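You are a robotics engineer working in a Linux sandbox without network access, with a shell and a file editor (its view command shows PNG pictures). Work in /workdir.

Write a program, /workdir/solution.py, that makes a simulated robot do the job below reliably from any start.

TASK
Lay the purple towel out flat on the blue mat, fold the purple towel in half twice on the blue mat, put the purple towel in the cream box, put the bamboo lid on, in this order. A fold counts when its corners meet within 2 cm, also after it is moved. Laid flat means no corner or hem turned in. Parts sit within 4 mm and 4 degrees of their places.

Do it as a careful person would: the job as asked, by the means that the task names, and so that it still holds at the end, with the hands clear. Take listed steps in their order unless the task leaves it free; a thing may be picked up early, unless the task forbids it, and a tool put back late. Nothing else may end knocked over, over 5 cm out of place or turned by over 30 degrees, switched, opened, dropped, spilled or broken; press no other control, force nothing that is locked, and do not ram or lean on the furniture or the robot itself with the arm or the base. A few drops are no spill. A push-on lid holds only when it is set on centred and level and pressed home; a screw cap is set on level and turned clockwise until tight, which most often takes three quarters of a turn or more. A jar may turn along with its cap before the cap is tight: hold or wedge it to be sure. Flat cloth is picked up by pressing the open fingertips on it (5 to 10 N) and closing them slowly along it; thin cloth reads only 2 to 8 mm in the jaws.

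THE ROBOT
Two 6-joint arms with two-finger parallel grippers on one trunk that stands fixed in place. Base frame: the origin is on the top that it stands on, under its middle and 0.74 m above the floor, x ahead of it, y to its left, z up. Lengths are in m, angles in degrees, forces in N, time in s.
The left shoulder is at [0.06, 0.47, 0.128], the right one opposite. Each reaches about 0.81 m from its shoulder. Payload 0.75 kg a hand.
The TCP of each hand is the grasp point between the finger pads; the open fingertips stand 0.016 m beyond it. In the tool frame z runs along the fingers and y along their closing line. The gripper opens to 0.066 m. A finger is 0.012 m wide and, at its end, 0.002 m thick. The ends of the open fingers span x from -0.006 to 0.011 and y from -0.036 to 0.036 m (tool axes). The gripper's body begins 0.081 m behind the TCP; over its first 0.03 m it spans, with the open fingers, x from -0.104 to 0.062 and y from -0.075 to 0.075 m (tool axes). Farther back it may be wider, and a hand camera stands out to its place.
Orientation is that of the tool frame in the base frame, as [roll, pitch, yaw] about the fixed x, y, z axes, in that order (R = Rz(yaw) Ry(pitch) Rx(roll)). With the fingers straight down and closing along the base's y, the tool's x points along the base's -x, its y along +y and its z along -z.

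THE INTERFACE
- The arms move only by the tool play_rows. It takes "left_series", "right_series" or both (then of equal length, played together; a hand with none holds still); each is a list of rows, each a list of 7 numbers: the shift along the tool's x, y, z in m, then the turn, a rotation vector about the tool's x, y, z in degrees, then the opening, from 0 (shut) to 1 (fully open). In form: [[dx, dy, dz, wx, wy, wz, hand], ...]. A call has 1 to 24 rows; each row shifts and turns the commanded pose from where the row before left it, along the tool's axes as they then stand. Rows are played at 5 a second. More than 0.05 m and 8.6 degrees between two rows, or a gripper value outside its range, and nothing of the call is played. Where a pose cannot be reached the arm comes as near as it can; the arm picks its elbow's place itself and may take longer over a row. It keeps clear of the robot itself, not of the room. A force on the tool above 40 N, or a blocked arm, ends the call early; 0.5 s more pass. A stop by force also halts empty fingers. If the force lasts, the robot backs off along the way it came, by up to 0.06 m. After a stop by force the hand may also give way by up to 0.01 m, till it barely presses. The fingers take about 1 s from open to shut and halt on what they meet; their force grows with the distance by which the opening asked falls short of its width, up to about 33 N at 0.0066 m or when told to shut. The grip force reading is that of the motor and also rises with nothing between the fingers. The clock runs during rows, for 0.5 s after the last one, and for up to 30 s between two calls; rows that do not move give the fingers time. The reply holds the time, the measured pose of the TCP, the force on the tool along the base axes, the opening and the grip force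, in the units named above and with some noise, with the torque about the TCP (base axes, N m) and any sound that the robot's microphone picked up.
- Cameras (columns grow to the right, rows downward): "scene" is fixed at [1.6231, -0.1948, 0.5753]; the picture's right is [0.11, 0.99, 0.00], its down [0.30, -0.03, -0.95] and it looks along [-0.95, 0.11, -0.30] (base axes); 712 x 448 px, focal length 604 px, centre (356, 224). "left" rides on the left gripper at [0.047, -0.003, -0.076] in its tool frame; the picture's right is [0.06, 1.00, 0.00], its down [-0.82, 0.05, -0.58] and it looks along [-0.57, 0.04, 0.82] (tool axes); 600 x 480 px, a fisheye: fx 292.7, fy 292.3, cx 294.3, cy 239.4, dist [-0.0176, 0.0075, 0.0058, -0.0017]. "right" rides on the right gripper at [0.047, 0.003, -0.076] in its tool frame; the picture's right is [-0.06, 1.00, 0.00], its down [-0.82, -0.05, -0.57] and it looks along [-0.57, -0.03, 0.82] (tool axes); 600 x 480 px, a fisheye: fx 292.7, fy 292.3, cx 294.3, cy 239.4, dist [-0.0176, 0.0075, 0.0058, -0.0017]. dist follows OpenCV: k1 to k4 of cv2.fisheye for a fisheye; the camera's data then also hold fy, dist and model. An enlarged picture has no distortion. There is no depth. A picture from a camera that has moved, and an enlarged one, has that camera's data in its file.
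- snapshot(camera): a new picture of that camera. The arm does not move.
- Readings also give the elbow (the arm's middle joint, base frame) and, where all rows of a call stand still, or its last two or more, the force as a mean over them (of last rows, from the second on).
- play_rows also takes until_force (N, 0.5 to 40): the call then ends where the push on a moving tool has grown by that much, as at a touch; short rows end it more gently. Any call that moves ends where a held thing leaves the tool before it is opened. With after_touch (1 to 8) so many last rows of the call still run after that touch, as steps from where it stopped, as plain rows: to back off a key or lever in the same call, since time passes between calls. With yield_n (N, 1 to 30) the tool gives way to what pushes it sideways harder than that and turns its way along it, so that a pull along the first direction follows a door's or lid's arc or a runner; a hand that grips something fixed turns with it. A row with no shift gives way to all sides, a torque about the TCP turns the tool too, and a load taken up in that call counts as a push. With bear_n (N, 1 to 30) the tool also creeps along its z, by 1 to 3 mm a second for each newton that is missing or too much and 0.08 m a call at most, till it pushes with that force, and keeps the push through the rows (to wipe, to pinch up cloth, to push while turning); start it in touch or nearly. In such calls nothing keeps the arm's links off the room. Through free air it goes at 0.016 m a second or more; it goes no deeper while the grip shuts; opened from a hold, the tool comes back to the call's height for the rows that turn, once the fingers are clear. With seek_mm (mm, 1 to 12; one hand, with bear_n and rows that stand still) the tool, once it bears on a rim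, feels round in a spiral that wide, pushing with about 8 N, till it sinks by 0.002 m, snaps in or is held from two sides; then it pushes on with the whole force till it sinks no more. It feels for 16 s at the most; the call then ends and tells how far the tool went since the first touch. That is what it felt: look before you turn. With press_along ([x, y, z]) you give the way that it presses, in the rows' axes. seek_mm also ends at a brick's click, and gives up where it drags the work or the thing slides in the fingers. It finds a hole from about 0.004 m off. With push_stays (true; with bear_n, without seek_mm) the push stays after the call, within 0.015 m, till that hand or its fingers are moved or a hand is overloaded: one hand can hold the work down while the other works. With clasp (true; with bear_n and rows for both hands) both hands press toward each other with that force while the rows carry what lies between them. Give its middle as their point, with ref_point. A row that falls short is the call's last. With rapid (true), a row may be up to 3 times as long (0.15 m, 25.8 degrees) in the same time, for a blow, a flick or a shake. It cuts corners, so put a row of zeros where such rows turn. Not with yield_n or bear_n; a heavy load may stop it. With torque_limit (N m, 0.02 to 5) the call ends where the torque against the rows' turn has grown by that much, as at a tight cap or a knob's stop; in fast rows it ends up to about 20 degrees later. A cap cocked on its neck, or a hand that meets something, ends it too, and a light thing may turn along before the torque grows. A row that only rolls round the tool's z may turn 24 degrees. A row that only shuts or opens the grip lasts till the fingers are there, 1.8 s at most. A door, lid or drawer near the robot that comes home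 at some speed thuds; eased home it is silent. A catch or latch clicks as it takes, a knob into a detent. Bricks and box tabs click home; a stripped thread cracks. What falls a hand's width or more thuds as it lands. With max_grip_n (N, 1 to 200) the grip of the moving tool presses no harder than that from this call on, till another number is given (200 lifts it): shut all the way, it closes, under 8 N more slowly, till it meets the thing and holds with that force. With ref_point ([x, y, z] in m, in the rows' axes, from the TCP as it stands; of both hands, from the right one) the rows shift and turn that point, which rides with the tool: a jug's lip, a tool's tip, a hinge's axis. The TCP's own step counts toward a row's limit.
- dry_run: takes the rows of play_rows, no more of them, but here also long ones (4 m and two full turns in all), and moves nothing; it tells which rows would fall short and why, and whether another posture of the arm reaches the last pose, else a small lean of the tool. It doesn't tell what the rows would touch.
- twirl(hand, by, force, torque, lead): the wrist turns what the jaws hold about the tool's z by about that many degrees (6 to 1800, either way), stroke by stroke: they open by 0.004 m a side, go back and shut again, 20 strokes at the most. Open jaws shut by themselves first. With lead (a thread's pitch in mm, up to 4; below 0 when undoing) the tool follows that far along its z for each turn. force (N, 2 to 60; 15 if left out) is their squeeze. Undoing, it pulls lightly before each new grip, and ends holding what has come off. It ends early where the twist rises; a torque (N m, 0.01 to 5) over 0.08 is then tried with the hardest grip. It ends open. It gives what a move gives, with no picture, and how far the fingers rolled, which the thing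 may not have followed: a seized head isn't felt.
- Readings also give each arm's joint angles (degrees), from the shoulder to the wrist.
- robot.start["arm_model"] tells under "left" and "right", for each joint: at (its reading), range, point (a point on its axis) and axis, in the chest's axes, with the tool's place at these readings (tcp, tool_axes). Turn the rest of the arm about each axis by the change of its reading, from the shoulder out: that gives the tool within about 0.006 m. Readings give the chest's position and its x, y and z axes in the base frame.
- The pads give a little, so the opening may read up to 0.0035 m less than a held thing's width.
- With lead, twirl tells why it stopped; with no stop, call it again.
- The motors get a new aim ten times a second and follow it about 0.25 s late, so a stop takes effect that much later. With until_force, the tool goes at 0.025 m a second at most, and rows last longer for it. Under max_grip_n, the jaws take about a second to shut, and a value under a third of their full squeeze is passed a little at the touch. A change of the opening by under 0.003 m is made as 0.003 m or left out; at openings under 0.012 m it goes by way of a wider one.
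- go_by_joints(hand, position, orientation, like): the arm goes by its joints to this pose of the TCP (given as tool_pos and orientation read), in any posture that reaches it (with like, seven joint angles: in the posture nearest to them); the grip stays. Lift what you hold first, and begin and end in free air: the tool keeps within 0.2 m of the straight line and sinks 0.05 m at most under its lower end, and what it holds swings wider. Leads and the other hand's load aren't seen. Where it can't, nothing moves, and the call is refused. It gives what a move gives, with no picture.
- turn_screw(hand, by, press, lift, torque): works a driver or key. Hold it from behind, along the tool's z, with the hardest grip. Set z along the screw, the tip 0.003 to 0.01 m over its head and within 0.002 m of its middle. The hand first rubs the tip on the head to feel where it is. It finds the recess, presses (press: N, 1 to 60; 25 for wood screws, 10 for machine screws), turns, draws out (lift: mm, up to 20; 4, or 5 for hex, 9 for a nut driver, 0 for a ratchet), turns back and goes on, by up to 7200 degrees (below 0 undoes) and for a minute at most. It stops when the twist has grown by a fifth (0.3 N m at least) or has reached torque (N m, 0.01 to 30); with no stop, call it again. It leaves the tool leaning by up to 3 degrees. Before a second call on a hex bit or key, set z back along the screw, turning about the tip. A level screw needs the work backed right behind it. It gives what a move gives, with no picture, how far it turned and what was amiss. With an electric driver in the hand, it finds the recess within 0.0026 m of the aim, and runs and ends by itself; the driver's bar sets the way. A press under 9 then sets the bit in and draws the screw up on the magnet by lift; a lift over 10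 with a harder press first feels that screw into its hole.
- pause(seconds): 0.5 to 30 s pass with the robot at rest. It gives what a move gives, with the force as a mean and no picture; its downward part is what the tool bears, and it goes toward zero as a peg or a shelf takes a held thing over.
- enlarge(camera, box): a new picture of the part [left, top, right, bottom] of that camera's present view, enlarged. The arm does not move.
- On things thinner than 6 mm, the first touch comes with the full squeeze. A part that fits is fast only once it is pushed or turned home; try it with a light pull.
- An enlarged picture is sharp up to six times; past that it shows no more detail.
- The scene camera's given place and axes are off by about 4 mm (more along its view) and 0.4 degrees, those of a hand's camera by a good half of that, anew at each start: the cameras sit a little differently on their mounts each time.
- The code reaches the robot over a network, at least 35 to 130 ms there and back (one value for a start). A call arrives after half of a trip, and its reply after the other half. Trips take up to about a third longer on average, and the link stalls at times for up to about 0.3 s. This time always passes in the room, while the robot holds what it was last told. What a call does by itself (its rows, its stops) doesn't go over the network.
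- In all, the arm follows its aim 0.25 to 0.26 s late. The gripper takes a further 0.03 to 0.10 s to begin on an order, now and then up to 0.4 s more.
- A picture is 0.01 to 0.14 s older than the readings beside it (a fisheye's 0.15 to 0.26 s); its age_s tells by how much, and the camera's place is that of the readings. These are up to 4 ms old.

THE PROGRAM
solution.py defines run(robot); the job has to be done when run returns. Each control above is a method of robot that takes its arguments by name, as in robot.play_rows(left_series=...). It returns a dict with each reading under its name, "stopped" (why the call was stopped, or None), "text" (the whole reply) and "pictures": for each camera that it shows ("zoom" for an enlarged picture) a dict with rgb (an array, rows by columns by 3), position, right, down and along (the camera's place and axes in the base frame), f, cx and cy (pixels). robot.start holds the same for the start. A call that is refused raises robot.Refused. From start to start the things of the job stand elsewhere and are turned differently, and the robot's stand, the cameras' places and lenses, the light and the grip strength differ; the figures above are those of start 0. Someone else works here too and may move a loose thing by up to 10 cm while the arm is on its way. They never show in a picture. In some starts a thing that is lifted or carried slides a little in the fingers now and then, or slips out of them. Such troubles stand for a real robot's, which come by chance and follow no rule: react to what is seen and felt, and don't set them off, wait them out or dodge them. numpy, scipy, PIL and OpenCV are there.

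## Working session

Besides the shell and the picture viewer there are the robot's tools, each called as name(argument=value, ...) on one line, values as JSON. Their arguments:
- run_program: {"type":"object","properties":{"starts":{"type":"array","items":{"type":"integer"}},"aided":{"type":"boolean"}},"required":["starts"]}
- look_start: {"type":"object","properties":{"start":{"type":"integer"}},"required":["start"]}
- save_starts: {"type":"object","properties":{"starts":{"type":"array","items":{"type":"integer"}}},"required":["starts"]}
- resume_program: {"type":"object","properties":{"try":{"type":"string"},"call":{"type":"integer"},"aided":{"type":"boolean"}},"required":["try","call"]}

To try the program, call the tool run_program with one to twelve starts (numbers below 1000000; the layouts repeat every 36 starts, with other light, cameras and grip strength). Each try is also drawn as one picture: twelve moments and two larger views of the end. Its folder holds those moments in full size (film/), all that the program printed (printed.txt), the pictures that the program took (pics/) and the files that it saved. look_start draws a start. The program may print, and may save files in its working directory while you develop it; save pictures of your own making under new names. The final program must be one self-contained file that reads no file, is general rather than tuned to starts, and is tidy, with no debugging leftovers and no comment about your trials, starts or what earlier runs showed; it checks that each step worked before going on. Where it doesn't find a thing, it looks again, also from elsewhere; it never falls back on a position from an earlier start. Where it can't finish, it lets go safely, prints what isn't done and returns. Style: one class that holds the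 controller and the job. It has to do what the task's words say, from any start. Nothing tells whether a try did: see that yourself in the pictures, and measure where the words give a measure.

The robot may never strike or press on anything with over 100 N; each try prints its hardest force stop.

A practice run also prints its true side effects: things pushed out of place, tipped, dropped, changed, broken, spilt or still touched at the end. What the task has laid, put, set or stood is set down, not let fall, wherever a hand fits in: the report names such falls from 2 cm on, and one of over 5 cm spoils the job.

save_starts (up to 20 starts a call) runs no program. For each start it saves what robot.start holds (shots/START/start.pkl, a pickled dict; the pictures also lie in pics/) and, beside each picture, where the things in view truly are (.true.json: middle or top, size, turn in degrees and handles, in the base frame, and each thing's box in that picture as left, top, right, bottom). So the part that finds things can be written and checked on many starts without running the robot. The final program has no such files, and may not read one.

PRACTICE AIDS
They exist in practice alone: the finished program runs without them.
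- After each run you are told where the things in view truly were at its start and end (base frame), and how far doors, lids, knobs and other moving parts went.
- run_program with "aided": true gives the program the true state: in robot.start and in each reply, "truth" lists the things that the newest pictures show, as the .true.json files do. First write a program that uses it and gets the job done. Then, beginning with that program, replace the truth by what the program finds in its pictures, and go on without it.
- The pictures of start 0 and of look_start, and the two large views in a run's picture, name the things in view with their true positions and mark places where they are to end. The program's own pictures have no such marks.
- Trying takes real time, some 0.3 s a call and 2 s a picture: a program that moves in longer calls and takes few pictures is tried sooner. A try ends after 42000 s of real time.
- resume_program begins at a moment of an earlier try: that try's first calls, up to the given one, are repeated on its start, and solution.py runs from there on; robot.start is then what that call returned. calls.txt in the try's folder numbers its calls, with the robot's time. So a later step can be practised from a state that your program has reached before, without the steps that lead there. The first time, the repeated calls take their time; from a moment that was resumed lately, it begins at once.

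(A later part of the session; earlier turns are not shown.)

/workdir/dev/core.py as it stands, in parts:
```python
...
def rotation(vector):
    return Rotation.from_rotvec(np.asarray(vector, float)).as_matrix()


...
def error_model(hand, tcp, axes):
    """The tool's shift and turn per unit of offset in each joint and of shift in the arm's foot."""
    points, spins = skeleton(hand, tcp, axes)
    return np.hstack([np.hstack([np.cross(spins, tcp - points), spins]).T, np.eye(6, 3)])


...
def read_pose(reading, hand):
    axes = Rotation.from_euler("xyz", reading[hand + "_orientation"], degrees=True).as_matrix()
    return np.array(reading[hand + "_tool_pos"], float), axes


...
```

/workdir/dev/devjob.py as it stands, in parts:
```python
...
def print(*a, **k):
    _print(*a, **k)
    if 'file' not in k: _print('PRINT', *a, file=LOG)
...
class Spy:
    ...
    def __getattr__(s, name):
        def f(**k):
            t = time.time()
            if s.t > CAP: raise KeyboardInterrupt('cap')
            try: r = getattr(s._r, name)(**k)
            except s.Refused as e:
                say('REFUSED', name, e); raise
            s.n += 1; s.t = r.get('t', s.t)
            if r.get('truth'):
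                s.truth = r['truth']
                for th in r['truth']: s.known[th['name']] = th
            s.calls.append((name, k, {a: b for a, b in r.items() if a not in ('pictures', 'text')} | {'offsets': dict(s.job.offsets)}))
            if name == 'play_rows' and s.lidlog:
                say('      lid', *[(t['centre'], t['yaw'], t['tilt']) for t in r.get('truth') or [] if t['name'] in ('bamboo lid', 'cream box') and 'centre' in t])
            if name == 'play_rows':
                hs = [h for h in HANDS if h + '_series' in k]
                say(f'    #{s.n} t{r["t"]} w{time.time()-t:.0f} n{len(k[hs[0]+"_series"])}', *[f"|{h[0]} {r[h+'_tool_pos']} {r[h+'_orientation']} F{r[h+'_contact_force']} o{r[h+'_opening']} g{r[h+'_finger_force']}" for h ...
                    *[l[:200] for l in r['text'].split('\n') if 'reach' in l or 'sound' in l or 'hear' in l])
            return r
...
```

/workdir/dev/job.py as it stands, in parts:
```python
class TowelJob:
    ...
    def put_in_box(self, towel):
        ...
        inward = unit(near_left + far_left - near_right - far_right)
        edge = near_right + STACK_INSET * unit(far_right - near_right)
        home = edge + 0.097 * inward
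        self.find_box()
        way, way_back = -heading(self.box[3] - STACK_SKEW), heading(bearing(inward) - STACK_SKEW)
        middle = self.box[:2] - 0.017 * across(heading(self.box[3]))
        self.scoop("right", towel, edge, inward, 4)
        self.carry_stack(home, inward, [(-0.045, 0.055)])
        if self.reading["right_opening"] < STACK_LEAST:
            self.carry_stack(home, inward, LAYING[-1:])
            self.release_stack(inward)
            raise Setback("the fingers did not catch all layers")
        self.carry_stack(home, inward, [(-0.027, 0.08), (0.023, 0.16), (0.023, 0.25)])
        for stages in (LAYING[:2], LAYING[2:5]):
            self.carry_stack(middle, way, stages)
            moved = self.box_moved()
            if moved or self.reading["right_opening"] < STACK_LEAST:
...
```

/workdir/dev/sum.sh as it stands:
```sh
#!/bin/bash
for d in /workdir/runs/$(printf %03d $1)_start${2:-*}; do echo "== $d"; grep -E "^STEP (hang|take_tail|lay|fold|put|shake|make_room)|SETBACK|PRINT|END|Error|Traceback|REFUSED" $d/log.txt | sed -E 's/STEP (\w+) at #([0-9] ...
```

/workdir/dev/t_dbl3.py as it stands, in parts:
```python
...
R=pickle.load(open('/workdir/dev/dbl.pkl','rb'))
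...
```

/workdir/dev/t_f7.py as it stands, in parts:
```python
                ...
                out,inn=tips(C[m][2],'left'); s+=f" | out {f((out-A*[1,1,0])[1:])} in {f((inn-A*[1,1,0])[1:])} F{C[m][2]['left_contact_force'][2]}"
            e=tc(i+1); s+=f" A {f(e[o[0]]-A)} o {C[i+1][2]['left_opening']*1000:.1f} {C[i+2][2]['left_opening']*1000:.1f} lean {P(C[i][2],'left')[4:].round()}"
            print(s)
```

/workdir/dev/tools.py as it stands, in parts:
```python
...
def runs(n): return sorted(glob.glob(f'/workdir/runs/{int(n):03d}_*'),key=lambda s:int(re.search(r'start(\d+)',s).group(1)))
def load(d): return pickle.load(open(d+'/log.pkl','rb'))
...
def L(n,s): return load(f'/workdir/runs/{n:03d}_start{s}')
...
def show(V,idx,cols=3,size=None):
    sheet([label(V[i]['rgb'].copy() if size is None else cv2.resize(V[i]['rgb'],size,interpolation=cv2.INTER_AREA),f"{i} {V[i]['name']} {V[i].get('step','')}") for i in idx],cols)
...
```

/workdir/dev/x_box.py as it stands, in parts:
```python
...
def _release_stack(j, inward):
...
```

```bash
cd /workdir/dev; ./sum.sh 116; python t_all.py 116 | cut -c1-190
```

```text
== /workdir/runs/116_start102
make_room#9 hang_by_tip#13 take_tail#24 lay_by_diagonal#37 lay_out#49 fold_across#69 fold_along#98 shake_out#125 hang_by_tip#140 SETBACK in hang_by_tip: the towel did not hang by a corner SETBACK in spread: the towel did not hang by a corner PRINT Trying again: the towel did not hang by a corner. shake_out#163 hang_by_tip#179 SETBACK in hang_by_tip: the towel did not hang by a corner SETBACK in spread: the towel did not hang by a corner PRINT Trying again: the towel did not hang by a corner. shake_out#202 SETBACK in shake_out: the load slipped out of the fingers SETBACK in spread: the load slipped out of the fingers PRINT Trying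 again: the load slipped out of the fingers. hang_by_tip#216 take_tail#227 lay_by_diagonal#239 lay_out#251 hang_by_tip#270 take_tail#285 lay_by_diagonal#296 hang_by_tip#308 take_tail#319 lay_by_diagonal#330 lay_out#342 SETBACK in lay_out: the load slipped out of the fingers SETBACK in spread: the load slipped out of the fingers PRINT Trying again: the load slipped out of the fingers. hang_by_tip#361 SETBACK in hang_by_tip: the towel did not hang by a corner SETBACK in spread: the towel did not hang by a corner PRINT Trying again: the towel did not hang by a corner. shake_out#381 SETBACK in shake_out: the load slipped out of the fingers SETBACK in spread: the load slipped out of the fingers PRINT Trying again: the load slipped out of the fingers. hang_by_tip#395 SETBACK in hang_by_tip: the towel did not hang by a corner SETBACK in spread: the towel did not hang by a corner PRINT Trying again: the towel did not hang by a corner. shake_out#415 Traceback (most recent call last): END 701.1 
== /workdir/runs/116_start109
make_room#9 hang_by_tip#16 take_tail#27 lay_by_diagonal#37 lay_out#49 lay_out#70 fold_across#91 fold_along#121 put_in_box#151 put_lid_on#182 PRINT The job is done. END 282.4 
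== /workdir/runs/116_start74
make_room#12 hang_by_tip#19 take_tail#30 lay_by_diagonal#42 lay_out#54 lay_out#74 fold_across#93 fold_along#121 put_in_box#150 put_lid_on#180 PRINT The job is done. END 282.5 
== /workdir/runs/116_start81
make_room#12 hang_by_tip#19 take_tail#30 lay_by_diagonal#42 lay_out#54 fold_across#75 fold_along#104 put_in_box#135 put_lid_on#165 PRINT The job is done. END 250.9 
== /workdir/runs/116_start88
make_room#12 hang_by_tip#23 take_tail#34 lay_by_diagonal#44 lay_out#56 lay_out#76 lay_out#97 fold_across#116 fold_along#145 put_in_box#175 put_lid_on#211 PRINT The job is done. END 344.5 
== /workdir/runs/116_start95
make_room#12 hang_by_tip#16 take_tail#28 lay_by_diagonal#40 lay_out#52 lay_out#71 lay_out#91 fold_across#110 fold_along#138 put_in_box#168 put_lid_on#198 PRINT The job is done. END 304.5 
116 74 F1 True B-A (right,over): left [13 -4] right [10 3] [395 139 387 137] ['[3.1, 13.7] 14.1', '[-1.0, -3.7] 3.9']
116 74  F2 True (in,out) [[-10 4] [-11 -7] [-6 -2]] z [3 9 14 24] spread 13 [185 147 178 147] ['[2.4, 4.4] 5.0']
116 74   BOX True (in,out) [[-3 -21] [9 -12] [8 -18]] z [8 12 18 38] spread 21 [144 185 144 181] ['[-4.5, 6.3] 7.7']
116 81 F1 True B-A (right,over): left [11 3] right [9 -3] [395 140 389 135] ['[-4.0, 10.1] 10.8', '[-1.4, -6.0] 6.2']
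116 81  F2 True (in,out) [[-9 -1] [-4 -8] [0 -10]] z [4 9 15 24] spread 13 [188 143 182 148] ['[5.4, 6.6] 8.6']
116 81   BOX True (in,out) [[3 0] [-3 4] [-5 5]] z [14 20 30 41] spread 9 [141 192 128 181] ['[3.3, 14.4] 14.7']
116 88 F1 True B-A (right,over): left [11 -2] right [8 -5] [393 142 391 136] ['[-0.6, 12.7] 12.7', '[0.9, -10.8] 10.9']
116 88  F2 True (in,out) [[-8 -3] [-11 -13] [-5 -10]] z [4 10 14 25] spread 17 [186 143 178 148] ['[4.6, 1.1] 4.7']
116 88   BOX True (in,out) [[6 8] [-17 0] [5 -4]] z [8 8 8 26] spread 25 [145 179 137 183] ['[-0.9, 2.3] 2.5']
116 95 F1 True B-A (right,over): left [8 -2] right [7 -2] [396 140 389 137] ['[1.9, 11.1] 11.3', '[-1.7, -5.0] 5.3']
116 95  F2 True (in,out) [[-6 1] [-13 -10] [-6 -6]] z [4 10 14 25] spread 16 [191 142 185 144] ['[-4.9, 7.5] 8.9']
116 95   BOX True (in,out) [[10 -2] [16 6] [14 2]] z [12 13 16 28] spread 17 [145 181 143 183] ['[-6.6, 6.6] 9.3']
116 102 F1 True B-A (right,over): left [13 3] right [11 1] [395 138 389 137] ['[-2.5, 13.4] 13.7', '[-2.1, -4.1] 4.6']
116 109 F1 True B-A (right,over): left [13 0] right [11 0] [399 142 390 138] ['[-2.4, 13.5] 13.7', '[-2.3, -5.6] 6.1']
116 109  F2 True (in,out) [[-11 1] [-13 -4] [-9 -3]] z [3 8 13 24] spread 14 [191 142 183 141] ['[-1.9, 3.9] 4.3']
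116 109   BOX True (in,out) [[8 25] [6 2] [4 -3]] z [12 13 18 32] spread 28 [144 185 140 186] ['[-4.1, 7.0] 8.1']
```

```bash
cd /workdir/dev; grep -E "^STEP (hang|take_tail|lay|fold|put|shake|scoop|slide)|SETBACK|PROGRESS|TRUTH|GAP" ../runs/116_start102/log.txt | cut -c1-230 | sed -n 12,75p; cat tools.py | head -40; cat t_v.py
```

```text
  GAP [-2.5, 13.4] 13.7
  GAP [-2.1, -4.1] 4.6
  PROGRESS (0,) -> 1 quad [[0.231, -0.051], [0.249, 0.343], [0.387, 0.34], [0.368, -0.048]] sides [0.395, 0.138, 0.389, 0.137] area 0.056 unseen 0 creases 198 flaws [0.7, 0.6, 0.9, 0.3]
  TRUTH corners [[0.223, -0.048, 0.016], [0.242, 0.346, 0.015], [0.246, 0.359, 0.003], [0.225, -0.037, 0.007]] open 0.51
STEP fold_along at #98 t136.3 v31
STEP scoop at #98 t136.3 v31
STEP slide_clear at #114 t161.6 v33
  PROGRESS (1,) -> -1 quad [[0.223, 0.002], [0.236, 0.192], [0.374, 0.178], [0.357, 0.002]] sides [0.19, 0.139, 0.177, 0.135] area 0.0267 unseen 0 creases 705 flaws [0.5, 0.6, 0.6, 0.5]
  TRUTH corners [[0.219, -0.001, 0.015], [0.237, 0.0, 0.018], [0.245, 0.019, 0.021], [0.22, 0.011, 0.007]] open 0.26
STEP shake_out at #125 t175.5 v37
  PROGRESS (-1,) -> -1 quad [[0.25, 0.053], [0.233, 0.094], [0.566, 0.154], [0.58, 0.129]] sides [0.045, 0.338, 0.028, 0.338] area 0.0296 unseen 0 creases 576 flaws [1.3, 1.9, 2.0, 3.4, 1.2]
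  TRUTH corners [[0.521, 0.114, 0.003], [0.36, 0.027, 0.003], [0.266, 0.106, 0.003], [0.463, 0.134, 0.003]] open 0.28
STEP hang_by_tip at #140 t204.6 v41
SETBACK in hang_by_tip: the towel did not hang by a corner
SETBACK in spread: the towel did not hang by a corner
  PROGRESS (-1,) -> -1 quad [[0.219, 0.073], [0.278, 0.425], [0.35, 0.338], [0.323, 0.061]] sides [0.358, 0.113, 0.278, 0.105] area 0.0441 unseen 0 creases 475 flaws [1.7, 0.9, 1.9]
  TRUTH corners [[0.27, 0.204, 0.003], [0.246, 0.376, 0.004], [0.327, 0.177, 0.004], [0.258, 0.103, 0.003]] open 0.38
STEP shake_out at #163 t245.9 v47
  PROGRESS (-1,) -> -1 quad [[0.228, 0.149], [0.277, 0.266], [0.453, 0.268], [0.487, 0.065]] sides [0.126, 0.177, 0.205, 0.272] area 0.0397 unseen 0 creases 376 flaws [2.4, 2.1, 1.3, 2.2]
  TRUTH corners [[0.353, 0.19, 0.003], [0.377, 0.272, 0.005], [0.493, 0.081, 0.003], [0.308, 0.142, 0.005]] open 0.37
STEP hang_by_tip at #179 t283.2 v51
SETBACK in hang_by_tip: the towel did not hang by a corner
SETBACK in spread: the towel did not hang by a corner
  PROGRESS (-1,) -> -1 quad [[0.175, 0.228], [0.284, 0.443], [0.39, 0.268], [0.271, 0.124]] sides [0.241, 0.204, 0.187, 0.141] area 0.0375 unseen 0 creases 64 flaws [0.8, 0.8, 2.5, 0.8]
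  TRUTH corners [[0.319, 0.259, 0.003], [0.227, 0.202, 0.009], [0.325, 0.183, 0.005], [0.28, 0.448, 0.003]] open 0.34
STEP shake_out at #202 t321.6 v57
SETBACK in shake_out: the load slipped out of the fingers
SETBACK in spread: the load slipped out of the fingers
  PROGRESS (-1,) -> -1 quad [[0.177, 0.218], [0.266, 0.439], [0.391, 0.27], [0.277, 0.125]] sides [0.238, 0.211, 0.184, 0.137] area 0.0379 unseen 0 creases 207 flaws [1.2, 0.7, 0.6, 2.8]
  TRUTH corners [[0.32, 0.258, 0.003], [0.226, 0.205, 0.012], [0.335, 0.196, 0.009], [0.276, 0.447, 0.003]] open 0.34
STEP hang_by_tip at #216 t361.8 v61
STEP take_tail at #227 t382.2 v63
STEP lay_by_diagonal at #239 t397.9 v65
  PROGRESS (-1,) -> -1 quad [[0.405, -0.065], [0.319, 0.213], [0.479, 0.273], [0.457, -0.053]] sides [0.291, 0.171, 0.326, 0.054] area 0.0433 unseen 0 creases 266 flaws [0.8, 1.1, 1.6, 1.8]
  TRUTH corners [[0.347, 0.165, 0.009], [0.461, -0.041, 0.011], [0.371, 0.096, 0.003], [0.415, 0.277, 0.009]] open 0.38
STEP lay_out at #251 t412.9 v69
  PROGRESS (-1,) -> -1 quad [[0.235, -0.001], [0.233, 0.303], [0.465, 0.351], [0.53, 0.069]] sides [0.303, 0.236, 0.289, 0.303] area 0.0816 unseen 0 creases 115 flaws [0.9, 1.3, 0.5, 0.6, 0.6]
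  TRUTH corners [[0.526, 0.07, 0.013], [0.297, -0.014, 0.01], [0.348, 0.266, 0.003], [0.468, 0.36, 0.003]] open 0.72
STEP hang_by_tip at #270 t449.3 v75
STEP take_tail at #285 t476.5 v77
STEP lay_by_diagonal at #296 t491.1 v79
  PROGRESS (-1,) -> -1 quad [[0.438, -0.042], [0.395, 0.38], [0.449, 0.398], [0.452, -0.04]] sides [0.424, 0.057, 0.438, 0.014] area 0.0314 unseen 0 creases 118 flaws [6.2, 1.8]
  TRUTH corners [[0.387, 0.101, 0.003], [0.44, 0.407, 0.022], [0.389, 0.137, 0.022], [0.449, -0.037, 0.008]] open 0.28
STEP hang_by_tip at #308 t506.0 v83
STEP take_tail at #319 t525.4 v85
STEP lay_by_diagonal at #330 t543.2 v87
  PROGRESS (-1,) -> -1 quad [[0.355, -0.022], [0.387, 0.411], [0.443, 0.373], [0.416, -0.052]] sides [0.435, 0.068, 0.426, 0.068] area 0.0534 unseen 0 creases 322 flaws [0.7, 0.6, 1.3, 0.3, 1.0]
  TRUTH corners [[0.263, 0.106, 0.012], [0.388, 0.423, 0.003], [0.263, 0.262, 0.006], [0.411, -0.054, 0.003]] open 0.47
STEP lay_out at #342 t558.0 v91
SETBACK in lay_out: the load slipped out of the fingers
SETBACK in spread: the load slipped out of the fingers
  PROGRESS (-1,) -> -1 quad [[0.337, 0.011], [0.359, 0.406], [0.419, 0.371], [0.359, 0.014]] sides [0.396, 0.069, 0.362, 0.022] area 0.0459 unseen 0 creases 575 flaws [0.6, 9.2, 1.8, 1.4, 0.4, 1.8]
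  TRUTH corners [[0.258, 0.103, 0.012], [0.36, 0.419, 0.003], [0.256, 0.263, 0.018], [0.279, 0.053, 0.049]] open 0.41
STEP hang_by_tip at #361 t588.5 v97
SETBACK in hang_by_tip: the towel did not hang by a corner
SETBACK in spread: the towel did not hang by a corner
  PROGRESS (-1,) -> -1 quad [[0.182, 0.153], [0.269, 0.448], [0.385, 0.322], [0.207, 0.109]] sides [0.308, 0.172, 0.278, 0.05] area 0.0373 unseen 0 creases 163 flaws [0.4, 2.1, 1.8]
  TRUTH corners [[0.243, 0.35, 0.003], [0.318, 0.358, 0.003], [0.259, 0.452, 0.025], [0.202, 0.111, 0.005]] open 0.33
STEP shake_out at #381 t620.0 v102
SETBACK in shake_out: the load slipped out of the fingers
SETBACK in spread: the load slipped out of the fingers
  PROGRESS (-1,) -> -1 quad [[0.185, 0.145], [0.269, 0.448], [0.385, 0.323], [0.212, 0.111]] sides [0.314, 0.171, 0.274, 0.044] area 0.0374 unseen 0 creases 178 flaws [0.7, 2.3, 1.7]
  TRUTH corners [[0.243, 0.35, 0.003], [0.318, 0.358, 0.003], [0.259, 0.452, 0.025], [0.202, 0.111, 0.005]] open 0.33
STEP hang_by_tip at #395 t657.4 v105
exec(open('/workdir/dev/core.py').read())
exec('def sheet'+open('/workdir/dev/cam.py').read().split('def sheet')[1])
import pickle,glob,os,re,sys,time
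np.set_printoptions(precision=4,suppress=True,linewidth=200)
def runs(n): return sorted(glob.glob(f'/workdir/runs/{int(n):03d}_*'),key=lambda s:int(re.search(r'start(\d+)',s).group(1)))
def load(d): return pickle.load(open(d+'/log.pkl','rb'))
def toview(e):
    pic=dict(rgb=e['rgb'],position=e['at'],right=e['axes'][:,0],down=e['axes'][:,1],along=e['axes'][:,2],f=e['focal'][0],fy=e['focal'][1],cx=e['centre'][0],cy=e['centre'][1])
    if e['fisheye'] is not None: pic.update(model='fisheye',dist=e['fisheye'])
    return make_view(pic,e['cast'])
def label(im,t):
    im=np.ascontiguousarray(im); cv2.putText(im,str(t),(4,16),0,.55,(0,0,0),3); cv2.putText(im,str(t),(4,16),0,.55,(255,255,0),1); return im
def topv(v,x0=.08,x1=.6,y0=-.2,y1=.62,res=.0015,z=.003,img=None):
    X,Y=np.meshgrid(np.arange(x0,x1,res),np.arange(y0,y1,res),indexing='ij')
    return sample(v.rgb if img is None else img,project(v,np.stack([X,Y,0*X+z],-1))).astype(np.uint8)
def crop(v,c=(.33,.2,.15),half=.36,size=(400,300)):
    q=project(v,np.array(c)); s=half*v.focal[0]/np.linalg.norm(v.at-c)
    k=size[0]/(2*s); M=np.array([[k,0,size[0]/2-k*q[0]],[0,k,size[1]/2-k*q[1]]])
    return cv2.warpAffine(v.rgb,M,size,flags=cv2.INTER_CUBIC)
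def tcorners(e):
    t=[t for t in (e['truth'] or []) if t['name']=='purple towel']
    return np.array(t[0]['own_corners']) if t else None
exec(open('/workdir/dev/sight.py').read())
def L(n,s): return load(f'/workdir/runs/{n:03d}_start{s}')
def tr(e,name):
    t=[t for t in (e['truth'] or []) if t['name']==name]
    return t[-1] if t else None
def show(V,idx,cols=3,size=None):
    sheet([label(V[i]['rgb'].copy() if size is None else cv2.resize(V[i]['rgb'],size,interpolation=cv2.INTER_AREA),f"{i} {V[i]['name']} {V[i].get('step','')}") for i in idx],cols)
def draw(v,pose,half=CASE_HALF,im=None,col=(255,0,0)):
    im=v.rgb.copy() if im is None else im
    t=np.linspace(-1,1,33); o=np.ones_like(t)
    P=np.concatenate([np.stack(p,-1) for p in ((o,t),(-o,t),(t,o),(t,-o))])*half
    for q in project(v,pose[:3]+P@axes_of(pose)[:,:2].T): cv2.circle(im,(int(round(q[0])),int(round(q[1]))),1,col,-1)
    return im
exec(open('/workdir/dev/tools.py').read())
import json
rows=[]
for d in sorted(glob.glob('/workdir/shots/*/start.pkl'),key=lambda s:int(s.split('/')[-2])):
    st=pickle.load(open(d,'rb')); s=int(d.split('/')[-2]); r=[s]
    for cam in ('left','right','scene'):
        v=make_view(st['pictures'][cam]); 
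        X,Y=np.meshgrid(np.arange(.08,.14,.005),np.arange(-.3,.3,.01)); P=np.stack([X,Y+(0.1 if cam=='left' else -0.7 if cam=='right' else 0),0*X],-1)
        m=mat_mask(v); t=towel_mask(v)
        r.append((int(np.percentile(v.rgb[...,1],90)), np.median(v.rgb[m],0).astype(int).tolist() if m.sum()>300 else None))
    rows.append(r)
for r in sorted(rows,key=lambda r:-(r[1][1] or [0,0,0])[1])[:8]: print(r)
print(sorted((r[1][1] or [0,0,0])[1] for r in rows))
print(sorted(r[2][0] for r in rows))
```

```bash
cd /workdir/dev; cat > /tmp/v.py <<'E'
exec(open('/workdir/dev/tools.py').read())
V,C=L(116,102)
show(V,[31,32,35,36,39,42,45,49,52,55,63,67,73,77,81,89],4,(400,320))
E
python /tmp/v.py; sed -n '/STEP fold_along/,/STEP shake_out/p' ../runs/116_start102/log.txt | grep -E "^    #[0-9]+ t" | cut -c1-150 | head -16
```

```text
    #99 t140.0 w2 n12 |l [0.2957, 0.3343, 0.0781] [-176.9, 0.2, 178.7] F[-0.3, -0.3, 3.7] o0.056 g0.0 |r [0.2821, -0.3467, 0.252] [177.7, -1.1, -159.5
    #102 t142.2 w1 n1 |l [0.2979, 0.3387, 0.039] [-176.4, -0.3, 178.8] F[1.7, -2.2, 2.5] o0.056 g0.2 
    #103 t143.1 w1 n1 |l [0.2972, 0.3391, 0.0188] [-176.1, -0.1, 178.3] F[0.0, -2.0, 5.7] o0.056 g0.1 
    #104 t144.5 w6 n4 |l [0.2972, 0.3391, 0.0183] [-176.1, -0.1, 178.3] F[-1.2, -0.2, 11.5] o0.056 g0.1 
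    #105 t148.7 w30 n13 |l [0.2948, 0.3202, 0.0151] [-153.5, -1.5, 178.1] F[-1.5, 5.1, 12.6] o0.0093 g32.5 
    #106 t151.9 w20 n13 |l [0.2906, 0.106, 0.1356] [143.1, 2.6, 178.5] F[-5.5, 11.8, -2.2] o0.0093 g32.7 
    #109 t155.1 w7 n6 |l [0.2881, 0.0006, 0.059] [177.9, 1.2, 179.7] F[6.7, -14.0, -1.0] o0.009 g32.3 
    #110 t155.9 w3 n1 |l [0.2902, -0.0041, 0.057] [179.6, 1.9, 179.7] F[4.1, -7.9, 1.2] o0.009 g33.2 
    #111 t156.7 w3 n1 |l [0.2899, -0.0025, 0.0554] [179.1, 1.7, 179.7] F[-2.4, 6.5, 1.6] o0.009 g32.4 
    #112 t157.5 w3 n1 |l [0.2868, -0.0027, 0.0491] [178.2, 1.3, 179.4] F[-4.6, 11.3, -0.9] o0.009 g32.9 
    #113 t160.2 w10 n10 |l [0.285, -0.0189, 0.0489] [178.5, 1.8, 178.6] F[-5.6, 13.9, -0.5] o0.039 g0.0 
    #114 t161.6 w5 n4 |l [0.2853, -0.0373, 0.1082] [178.7, 1.7, 179.9] F[-6.5, 16.1, -2.6] o0.0467 g0.1 
    #115 t163.3 w5 n5 |l [0.3046, 0.044, 0.0376] [179.1, 1.9, 179.7] F[1.9, -2.3, 4.4] o0.0656 g0.1 
    #116 t166.3 w19 n12 |l [0.3021, 0.0811, 0.0324] [179.7, 2.1, 178.9] F[3.5, -10.5, 6.2] o0.0659 g0.4 
    #117 t167.4 w6 n2 |l [0.3026, 0.0914, 0.0651] [177.3, 0.7, 179.3] F[-0.9, 0.6, -4.3] o0.0656 g0.0 
    #121 t171.7 w2 n10 |l [0.2504, 0.2429, 0.3356] [178.4, 1.2, -176.9] F[-0.6, -0.2, -5.4] o0.0656 g0.0 
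```

View /workdir/view/a.png

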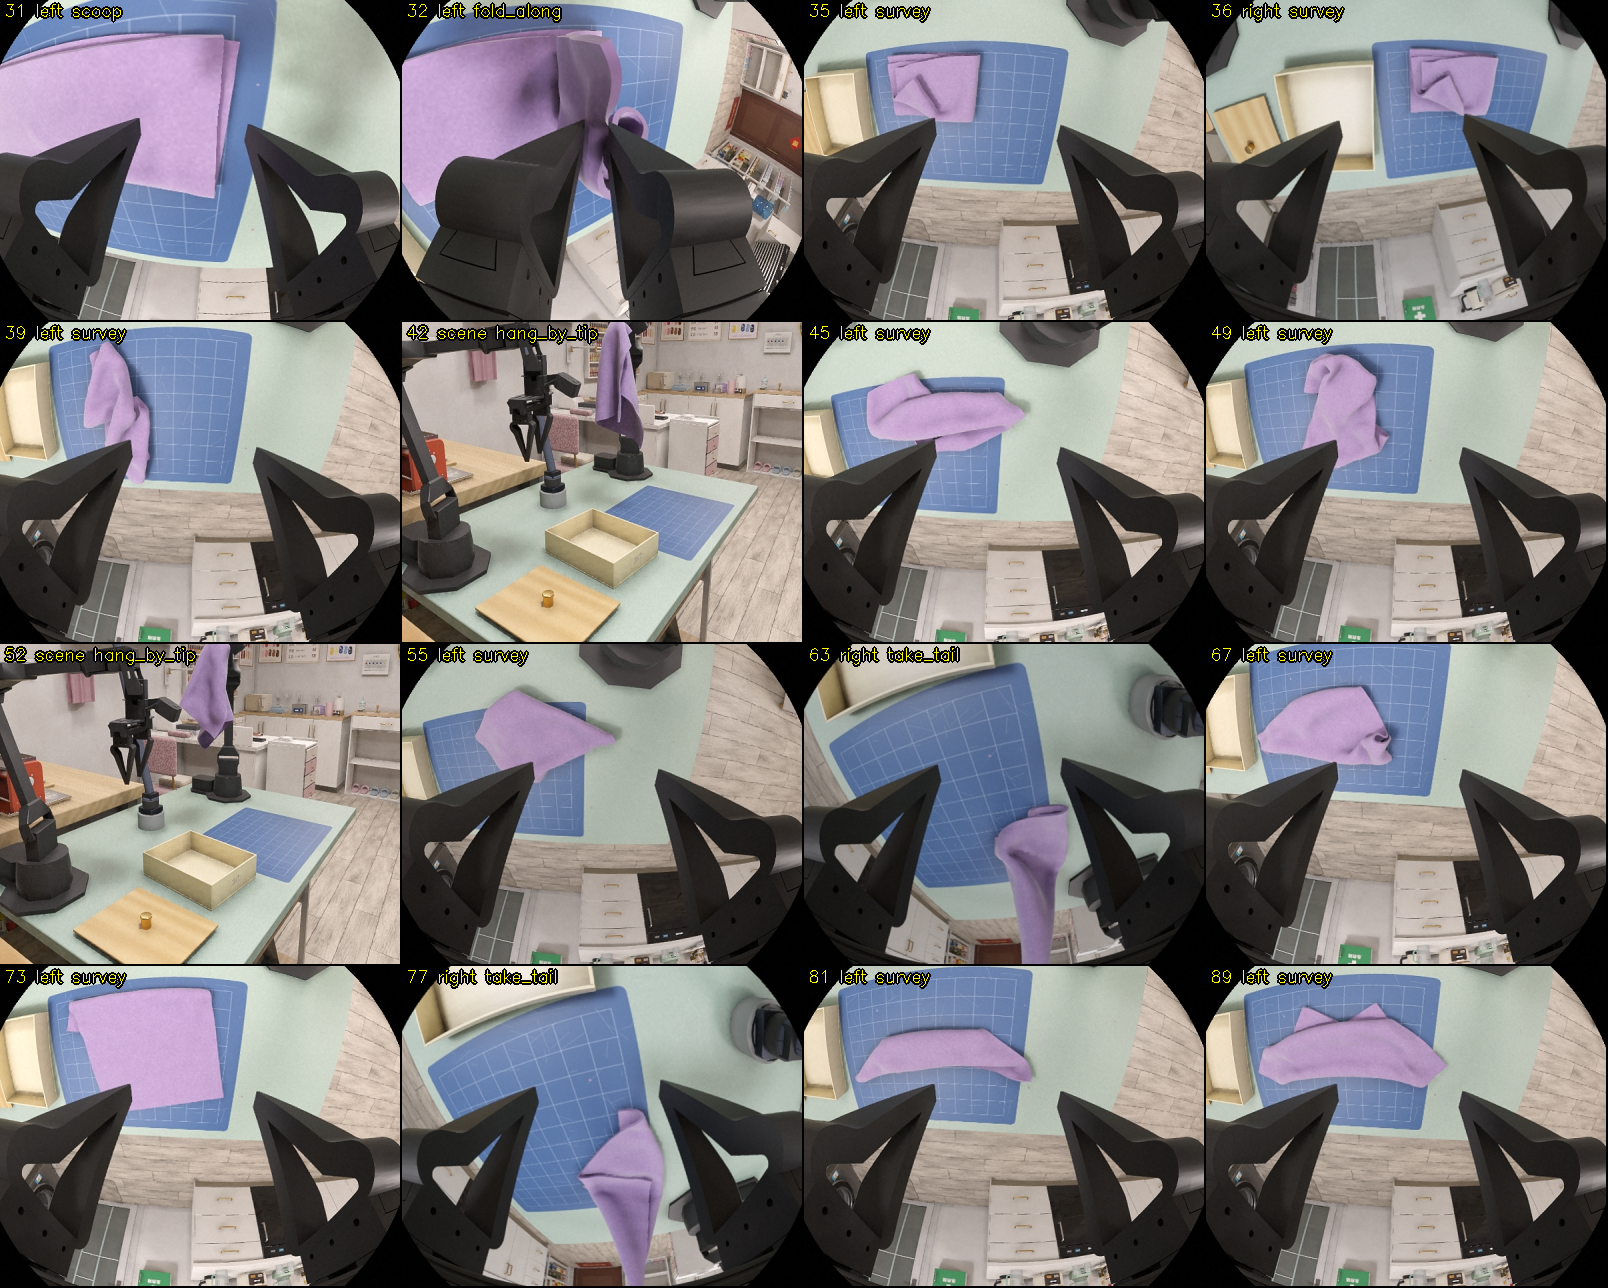

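```bash
cd /workdir/dev; cat > t_lay2.py <<'E'
exec(open('/workdir/dev/tools.py').read())
f=lambda a: str((np.asarray(a)*1000).round().astype(int).tolist()).replace(', ',' ')
for n in sys.argv[1:]:
  for d in runs(n):
    V,C=load(d); txt=open(d+'/log.txt').read()
    m=re.findall(r'STEP put_in_box at #(\d+)',txt); r=re.findall(r'STEP release_stack at #(\d+)',txt)
    sc=re.findall(r'STEP fold_along at #(\d+)',txt)
    for s in sc:
        s=int(s); print(d[-12:],'scoop2 openings',[round(c[2]['left_opening']*1000,1) for c in C[s:s+16] if c[0]=='play_rows' and c[2]['left_opening']<0.02])
    if not m: continue
    a,b=int(m[-1]),int(r[-1]); st,args=pickle.load(open(f'{d}/states/{b}_release_stack.pkl','rb')); way=args[0]; order=None
    for k in range(a,b+8):
        name,kw,rd=C[k]; t=[t for t in rd.get('truth') or [] if t['name']=='purple towel']
        if not t or name!='play_rows': continue
        c=np.array(t[0]['own_corners'])
        if order is None: order=np.argsort(c[:,2])
        c=c[order]; tcp,axes=read_pose(rd,'right'); e=error_model('right',tcp,axes)@rd['offsets']['right']; axes=rotation(e[3:])@axes; tip=tcp+e[:3]+0.016*axes[:,2]
        w=way if k>=b-6 else np.array([0,1.]); R=np.array([[w[0],w[1],0],[-w[1],w[0],0],[0,0,1]])
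        if rd['right_opening']<0.02 or b<=k<b+2: print('  ',k+1,f"o{rd['right_opening']*1000:.1f}",'z',f(tip[2]),'corners-tip',f((c-tip)@R.T))
E
python t_lay2.py 116
```

```text
/116_start74 scoop2 openings [7.3, 6.3, 6.3, 6.3, 6.3]
   162 o15.5 z 9 corners-tip [[-10 40 -6] [-22 40 -6] [-20 32 -5] [-19 48 44]]
   163 o14.9 z 45 corners-tip [[-8 39 -11] [-19 43 -4] [-18 34 -4] [-15 48 45]]
   164 o14.9 z 231 corners-tip [[-5 32 -20] [-17 39 -15] [-17 30 -13] [-20 52 37]]
   165 o13.5 z 191 corners-tip [[-22 -4 -35] [-43 -6 -13] [-32 -9 -10] [-43 -3 47]]
   168 o13.5 z 104 corners-tip [[-6 21 -35] [-10 42 -13] [-12 32 -10] [-6 42 48]]
   171 o13.9 z 27 corners-tip [[-16 21 -19] [-12 39 -12] [-14 30 -10] [-5 40 47]]
   172 o50.8 z 23 corners-tip [[0 20 -16] [3 40 -15] [-2 31 -12] [-12 39 29]]
   173 o50.2 z 72 corners-tip [[-18 18 -64] [-18 39 -60] [-28 28 -54] [-29 34 -32]]
/116_start81 scoop2 openings [6.5, 5.9, 5.7, 5.7, 5.7, 5.7]
   147 o12.3 z 8 corners-tip [[-22 35 -5] [-26 33 -1] [-20 35 23] [-9 36 40]]
   148 o11.4 z 46 corners-tip [[-22 34 -5] [-25 34 4] [-17 34 26] [-5 35 43]]
   149 o11.4 z 232 corners-tip [[-21 32 -14] [-25 33 -6] [-20 37 17] [-10 42 34]]
   150 o10.8 z 193 corners-tip [[-27 -22 -8] [-33 -20 6] [-27 -17 17] [-37 -3 38]]
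   153 o10.8 z 102 corners-tip [[-25 23 -9] [-25 29 6] [-20 24 17] [-8 35 38]]
   156 o10.9 z 25 corners-tip [[-23 27 -7] [-25 27 6] [-20 23 18] [-9 34 38]]
   157 o50.1 z 22 corners-tip [[-7 30 -13] [-17 31 17] [-7 30 24] [2 32 34]]
   158 o49.9 z 69 corners-tip [[-24 38 -55] [-27 38 -49] [-20 34 -39] [-18 34 -28]]
/116_start88 scoop2 openings [7.1, 6.1, 5.8, 5.8, 5.8, 5.8]
   193 o15.0 z 12 corners-tip [[-20 36 -8] [-27 33 -3] [-24 23 -3] [-28 40 42]]
   194 o14.6 z 45 corners-tip [[-19 40 -1] [-26 36 -3] [-22 26 -2] [-24 41 42]]
   195 o14.3 z 229 corners-tip [[-16 38 -13] [-23 34 -16] [-20 25 -13] [-30 48 32]]
   196 o13.6 z 191 corners-tip [[-39 -24 -9] [-34 -32 -9] [-24 -23 -7] [-49 -19 46]]
   199 o13.3 z 105 corners-tip [[-24 39 -9] [-32 35 -9] [-22 25 -7] [-18 49 46]]
   202 o13.3 z 25 corners-tip [[-24 39 -9] [-32 34 -8] [-23 24 -6] [-17 49 46]]
   203 o49.6 z 20 corners-tip [[-7 42 -12] [-26 39 -12] [-30 31 -12] [-27 48 21]]
   204 o49.6 z 73 corners-tip [[-11 43 -65] [-28 40 -65] [-33 31 -65] [-34 43 -48]]
/116_start95 scoop2 openings [6.6, 5.9, 5.5, 5.5, 5.5, 5.5]
   180 o10.9 z 15 corners-tip [[-27 37 -6] [-31 39 4] [-29 30 9] [-10 40 49]]
   181 o10.9 z 36 corners-tip [[-26 41 1] [-29 41 11] [-26 32 14] [-3 39 50]]
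   182 o10.9 z 260 corners-tip [[-27 40 -4] [-29 42 5] [-27 33 10] [-6 45 45]]
   183 o10.1 z 188 corners-tip [[-44 -23 -3] [-50 -20 8] [-38 -21 14] [-46 3 47]]
   186 o10.1 z 103 corners-tip [[-29 40 -3] [-26 47 7] [-24 35 14] [-1 47 47]]
   189 o10.5 z 25 corners-tip [[-30 38 0] [-29 45 7] [-26 36 13] [2 44 50]]
   190 o50.3 z 21 corners-tip [[-10 47 -5] [-20 49 -2] [-29 39 3] [-25 46 13]]
   191 o49.9 z 73 corners-tip [[-17 50 -62] [-28 49 -61] [-33 41 -58] [-31 45 -46]]
116_start102 scoop2 openings [9.3, 9.3, 9.0, 9.0, 9.0, 9.0]
116_start109 scoop2 openings [7.6, 6.5, 6.5, 6.5, 6.5, 6.5]
   164 o10.4 z 12 corners-tip [[-24 18 -6] [-27 30 6] [-27 25 9] [-5 35 48]]
   165 o9.5 z 42 corners-tip [[-23 21 -5] [-23 34 8] [-24 28 11] [-2 37 47]]
   166 o9.5 z 236 corners-tip [[-26 11 -10] [-21 36 -5] [-22 31 0] [-7 44 37]]
   167 o9.4 z 191 corners-tip [[-19 -39 0] [-43 -31 3] [-38 -32 8] [-47 -10 44]]
   170 o9.4 z 105 corners-tip [[-41 13 0] [-39 38 4] [-38 33 9] [-16 45 46]]
   173 o9.5 z 24 corners-tip [[-42 13 9] [-42 33 7] [-40 31 13] [-3 36 53]]
   174 o50.6 z 19 corners-tip [[-34 12 -3] [-31 36 -3] [-36 32 5] [-33 37 22]]
   175 o50.2 z 71 corners-tip [[-38 9 -58] [-35 35 -59] [-40 32 -53] [-39 38 -39]]
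```

```bash
cd /workdir/dev; grep -h "MOST_TILT" core_v*.py job_v*.py x_*.py e*.py | cut -c1-150 | sort | uniq -c; grep -n -i "tilt" x_body.py x_stack_body.py x_body_closed.py job_v5.py | cut -c1-170 | head -30; for d in ../runs/0[0-8]*; do grep -H "^VARIANT" $d/printed.txt 2>/dev/null | cut -c9-200 | sed 's/printed.txt://'; done | tail -50
```

```text
      4         stages = [(gap, min(np.degrees(np.arcsin(min(rise / gap, 1))), MOST_TILT))
      4 MOST_TILT, CARRY_TILT = 28, 21
x_body.py:13:    def pose(height): return pinning(np.array([*edge + bite * inward, height]), inward, FULL_OPENING, SCOOP_TILTS[0])[:6]
x_body.py:20:    rows = [pinning(pin, inward, *stage) for stage in zip(np.linspace(FULL_OPENING, STACK_HELD, 13), SCOOP_TILTS)][1:]
x_body.py:38:j.move({'right': [pinning(pin + [*-out * way, rise], way, P['o1'], tilt) for out, rise, tilt in P['exit']]}); rep('up', way0)
job_v5.py:331:    def pinch(self, towel, spots, grip, layers=1, tilt=0.0):
job_v5.py:335:            return swung(hand, posture(hand, spot, height, level_yaw(hand, spot, yaw), True), across(heading(yaw)) * tilt)
job_v5.py:515:            return pinning(np.array([*edge + 0.054 * inward, height]), inward, FULL_OPENING, SCOOP_TILTS[0])[:6]
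job_v5.py:523:        rows = [pinning(pin, inward, *stage) for stage in zip(np.linspace(FULL_OPENING, STACK_HELD, 13), SCOOP_TILTS)][1:]
job_v5.py:530:        self.move({"right": [swung("right", pose, CARRY_TILT * inward) for pose in poses]}, grip=0)
job_v5.py:534:        pin, tilt = np.maximum(self.inner_tip(STACK_HELD), [-1, -1, 0.03]), self.pose("right")[4:] @ inward
job_v5.py:535:        stages = np.linspace((STACK_HELD, tilt), (FULL_OPENING, 9), 11)[1:]
055_start15/VARIANT {}
056_start15/VARIANT {}
057_start15/VARIANT {}
058_start15/VARIANT {}
060_start42/VARIANT {'side': 0.035, 'mid': 0.018}
061_start42/VARIANT {'f': 2}
062_start42/VARIANT {'side': 0.025, 'mid': 0.025, 'rot': -12, 'f': 4}
063_start42/VARIANT {}
064_start42/VARIANT {'laying': [[-0.025, 0.068], [-0.036, 0.05], [-0.038, 0.022]]}
066_start42/VARIANT {}
067_start44/VARIANT ['065_start44/states/190_release_stack', "rep('start',way); shot('start'); opening(); shot('open'); leave([(0,0,.003,.066,2),(0,0,.01,.066,2)]); up()"]
068_start44/VARIANT ['065_start44/states/190_release_stack', "rep('start',way); press(); opening(bear_n=5); shot('open'); leave([(0,0,.004,.066,7),(0,0,.008,.066,7)]+[(o,0,.008,.06
069_start44/VARIANT ['065_start44/states/190_release_stack', "rep('start',way); press(); opening(.04,14,bear_n=5); shot('open'); leave([(.002,0,.004,.042,14),(.006,0,.012,.046,12),
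070_start44/VARIANT ['065_start44/states/190_release_stack', "rep('start',way); opening(.044,13); shot('open'); leave([(.002,0,.004,.046,13),(.006,0,.012,.05,11),(.012,0,.03,.052,8
071_start46/VARIANT ['065_start46/states/184_release_stack', "rep('start',way); shot('start'); press(); opening(.04,14,bear_n=5); shot('open'); leave([(.002,0,.004,.042,14),(.006,0
072_start46/VARIANT ['065_start46/states/184_release_stack', "rep('start',way); opening(.044,13); shot('open'); leave([(.002,0,.004,.046,13),(.006,0,.012,.05,11),(.012,0,.03,.052,8
073_start46/VARIANT ['065_start46/states/184_release_stack', "rep('start',way); opening(); shot('open'); leave([(0,0,.003,.066,2),(0,0,.01,.066,2)]); up()"]
074_start40/VARIANT ['059_start40/states/104_fold_along', 'fold2(0.05, 0.036, (0.04,0))']
075_start40/VARIANT ['059_start40/states/104_fold_along', 'fold2(0.035)']
076_start40/VARIANT ['059_start40/states/104_fold_along', 'fold2(0.022, 0.036, (0.04,0))']
078_start40/VARIANT ['059_start40/states/104_fold_along', "j.box_seen=j.picture('scene'); order2(); j.fold_along(args[0]); rep('turned',np.array([0,1.]),'left')\non_mat(shots=True)
079_start40/VARIANT ['059_start40/states/104_fold_along', "fold(); way=carry(shots=True,boxed=False); pin=jaws(way,STACK_HELD,FULL_OPENING,(21,7),0.006); at=[*pin[:2],0.03]; zoom('
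080_start40/VARIANT ['059_start40/states/104_fold_along', "fold(); way=carry(shots=True,boxed=False); pin=jaws(way,STACK_HELD,FULL_OPENING,(21,7),0.006); at=[*pin[:2],0.03]; zoom('
081_start40/VARIANT ['059_start40/states/104_fold_along', "fold()\nfor inset in (0.095,0.075):\n way=hem(inset); pin=jaws(way,STACK_HELD,0.06,(21,9),0.006); at=[*pin[:2],0.03]; zoo
083_start52/VARIANT ['082_start52/states/127_fold_along', 'fold(); box(0.5,-10)']
084_start52/VARIANT ['082_start52/states/127_fold_along', 'fold(); box(0.5,-10)']
085_start52/VARIANT ['082_start52/states/127_fold_along', 'fold(); box(0.5,8,off=0,lay=[(0.035,0.22,8,-0.03),(0.05,0.14,8,-0.03),(0.042,0.108,8,-0.03),(0.003,0.075,8,-0.03),(-0.022
086_start52/VARIANT ['082_start52/states/127_fold_along', 'fold(); pat2((0.05,0.035)); box(0.5,-8,off=0,lay=lay(-8),shots=False); patbox((-0.02,0.005),(-0.02,-0.04))']
087_start40/VARIANT ['059_start40/states/104_fold_along', 'fold(); pat2((0.05,0.035)); box(0.5,-8,off=0,lay=lay(-8),shots=False); patbox((-0.02,0.005),(-0.02,-0.04))']
088_start52/VARIANT ['082_start52/states/127_fold_along', 'fold(); loose(65); loose(45, shots=False); loose(80, shots=False)']
089_start52/VARIANT ['082_start52/states/127_fold_along', 'fold(); clear(); loose(65); loose(45, shots=False); loose(75, shots=False)']
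```

```bash
cd /workdir/dev; sed -n 110,215p core.py
```

```text
def error_model(hand, tcp, axes):
    """The tool's shift and turn per unit of offset in each joint and of shift in the arm's foot."""
    points, spins = skeleton(hand, tcp, axes)
    return np.hstack([np.hstack([np.cross(spins, tcp - points), spins]).T, np.eye(6, 3)])


def within_reach(hand, pose):
    """Whether the arm gets to the pose with some room to spare in every joint."""
    axes = axes_of(pose)
    points, spins = skeleton(hand, pose[:3] - TCP_TO_TIP * axes[:, 2], axes)
    forearm = spins[3] @ axes
    span, rise = np.linalg.norm(points[3] - points[0]), (points[2, 2] - points[0, 2]) / UPPER_ARM
    bend, roll = np.degrees(np.arccos(np.clip(forearm[2], -1, 1))), bearing(forearm[:2] * [-1, 1])
    return bool(0.17 < span < LONGEST_SPAN and rise > 0.225 and 12 < bend < 119 and abs(roll) < 166)


def posture(hand, spot, height, yaw, level=False, standoff=0.0):
    """The most upright pose that reaches the point, or points at it from a standoff.

    Level: with both fingertips equally high, if it can."""
    out = unit(np.asarray(spot) - SHOULDER[hand][:2])
    yaw = bearing(out) + wrap(yaw - bearing(out))
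    along = heading(yaw) * np.sign(heading(yaw) @ out + 1e-9)
    for way, most in [(along, MOST_LEAN + 1)] * level + [(out, 95)]:
        for lean in np.arange(0, most, 2.0):
            pose = np.array([*spot, height, yaw, *(way * lean)])
            pose[:3] -= standoff * axes_of(pose)[:, 2]
            if within_reach(hand, pose):
                return pose
    raise Setback(f"a place is out of the {hand} hand's reach")


def level_yaw(hand, spot, yaw):
    """The yaw nearest to this one at which both fingertips get down on the spot without much lean."""
    out = np.asarray(spot) - SHOULDER[hand][:2]
    for trial in np.linspace(yaw, yaw + wrap(bearing(out) - yaw, 180), 16):
        if abs(posture(hand, spot, 0.01, trial, True)[4:] @ across(heading(trial))) < 1:
            break
    return trial


def swung(hand, pose, lean):
    """The pose with as much of this further lean as the arm allows."""
    poses = [pose + [0, 0, 0, 0, *(share * np.asarray(lean))] for share in np.linspace(1, 0, 11)]
    return next((pose for pose in poses if within_reach(hand, pose)), pose)


def raised(pose, distance):
    """The pose drawn back along its own fingers."""
    return pose - [*distance * axes_of(pose)[:, 2], 0, 0, 0]


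def yaw_across(way):
    """The yaw, ahead or to the left, at which the jaws close along this way."""
    return wrap(bearing(way) + 45, 180) + 45


def pinning(pin, inward, opening, tilt):
    """A hand's pose and grip with its inner fingertip at the pin, and the outer one lower by the tilt."""
    middle = pin - opening / 2 * np.array([*heading(tilt)[0] * inward, heading(tilt)[1]])
    return np.array([*middle, yaw_across(inward), *tilt * inward, opening / FULL_OPENING])


def read_pose(reading, hand):
    axes = Rotation.from_euler("xyz", reading[hand + "_orientation"], degrees=True).as_matrix()
    return np.array(reading[hand + "_tool_pos"], float), axes


def eased(hand, tcp, axes):
    """The tool swung outward about its fingertips as far as it takes to keep the elbow bent."""
    tip = tcp + TCP_TO_TIP * axes[:, 2]
    hinge = unit(np.cross(tip - SHOULDER[hand], [0, 0, 1]))
    for lean in np.arange(0, 20, 0.5):
        leaned = rotation(np.radians(lean) * hinge) @ axes
        if np.linalg.norm(tip - (TCP_TO_TIP + WRIST_TO_TCP) * leaned[:, 2] - SHOULDER[hand]) < LONGEST_SPAN + 0.001:
            break
    return tip - TCP_TO_TIP * leaned[:, 2], leaned


def with_sag(hand, tcp, axes):
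    """The aim that lets the soft arm come to rest at this pose."""
    out = tcp[:2] - SHOULDER[hand][:2]
    return tcp + [0, 0, 0.055 * out @ out], rotation([*across(out) * -0.058, 0]) @ axes


# ---------------------------------------------------------------- pictures

def make_view(picture, cast=(0.0, 0.0)):
    """A picture with its camera, its log brightness and its red and blue tints against green."""
    u, _, vt = np.linalg.svd(np.array([picture["right"], picture["down"], picture["along"]]).T)
    logs = np.log(cv2.GaussianBlur(picture["rgb"].astype(np.float32), (0, 0), 1.0) + 4)
    return SimpleNamespace(
        rgb=picture["rgb"], at=np.array(picture["position"], float), axes=u @ vt,
        focal=np.array([picture["f"], picture.get("fy", picture["f"])]),
        centre=np.array([picture["cx"], picture["cy"]]),
        fisheye=np.array(picture["dist"]) if picture.get("model") == "fisheye" else None,
        light=logs[..., 1], red=logs[..., 0] - logs[..., 1] - np.float32(cast[0]),
        blue=logs[..., 2] - logs[..., 1] - np.float32(cast[1]))


def lens_gain(view, angle):
    return np.polyval([*view.fisheye[::-1], 1.0], np.minimum(angle**2, 2.5))


def project(view, points):
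```

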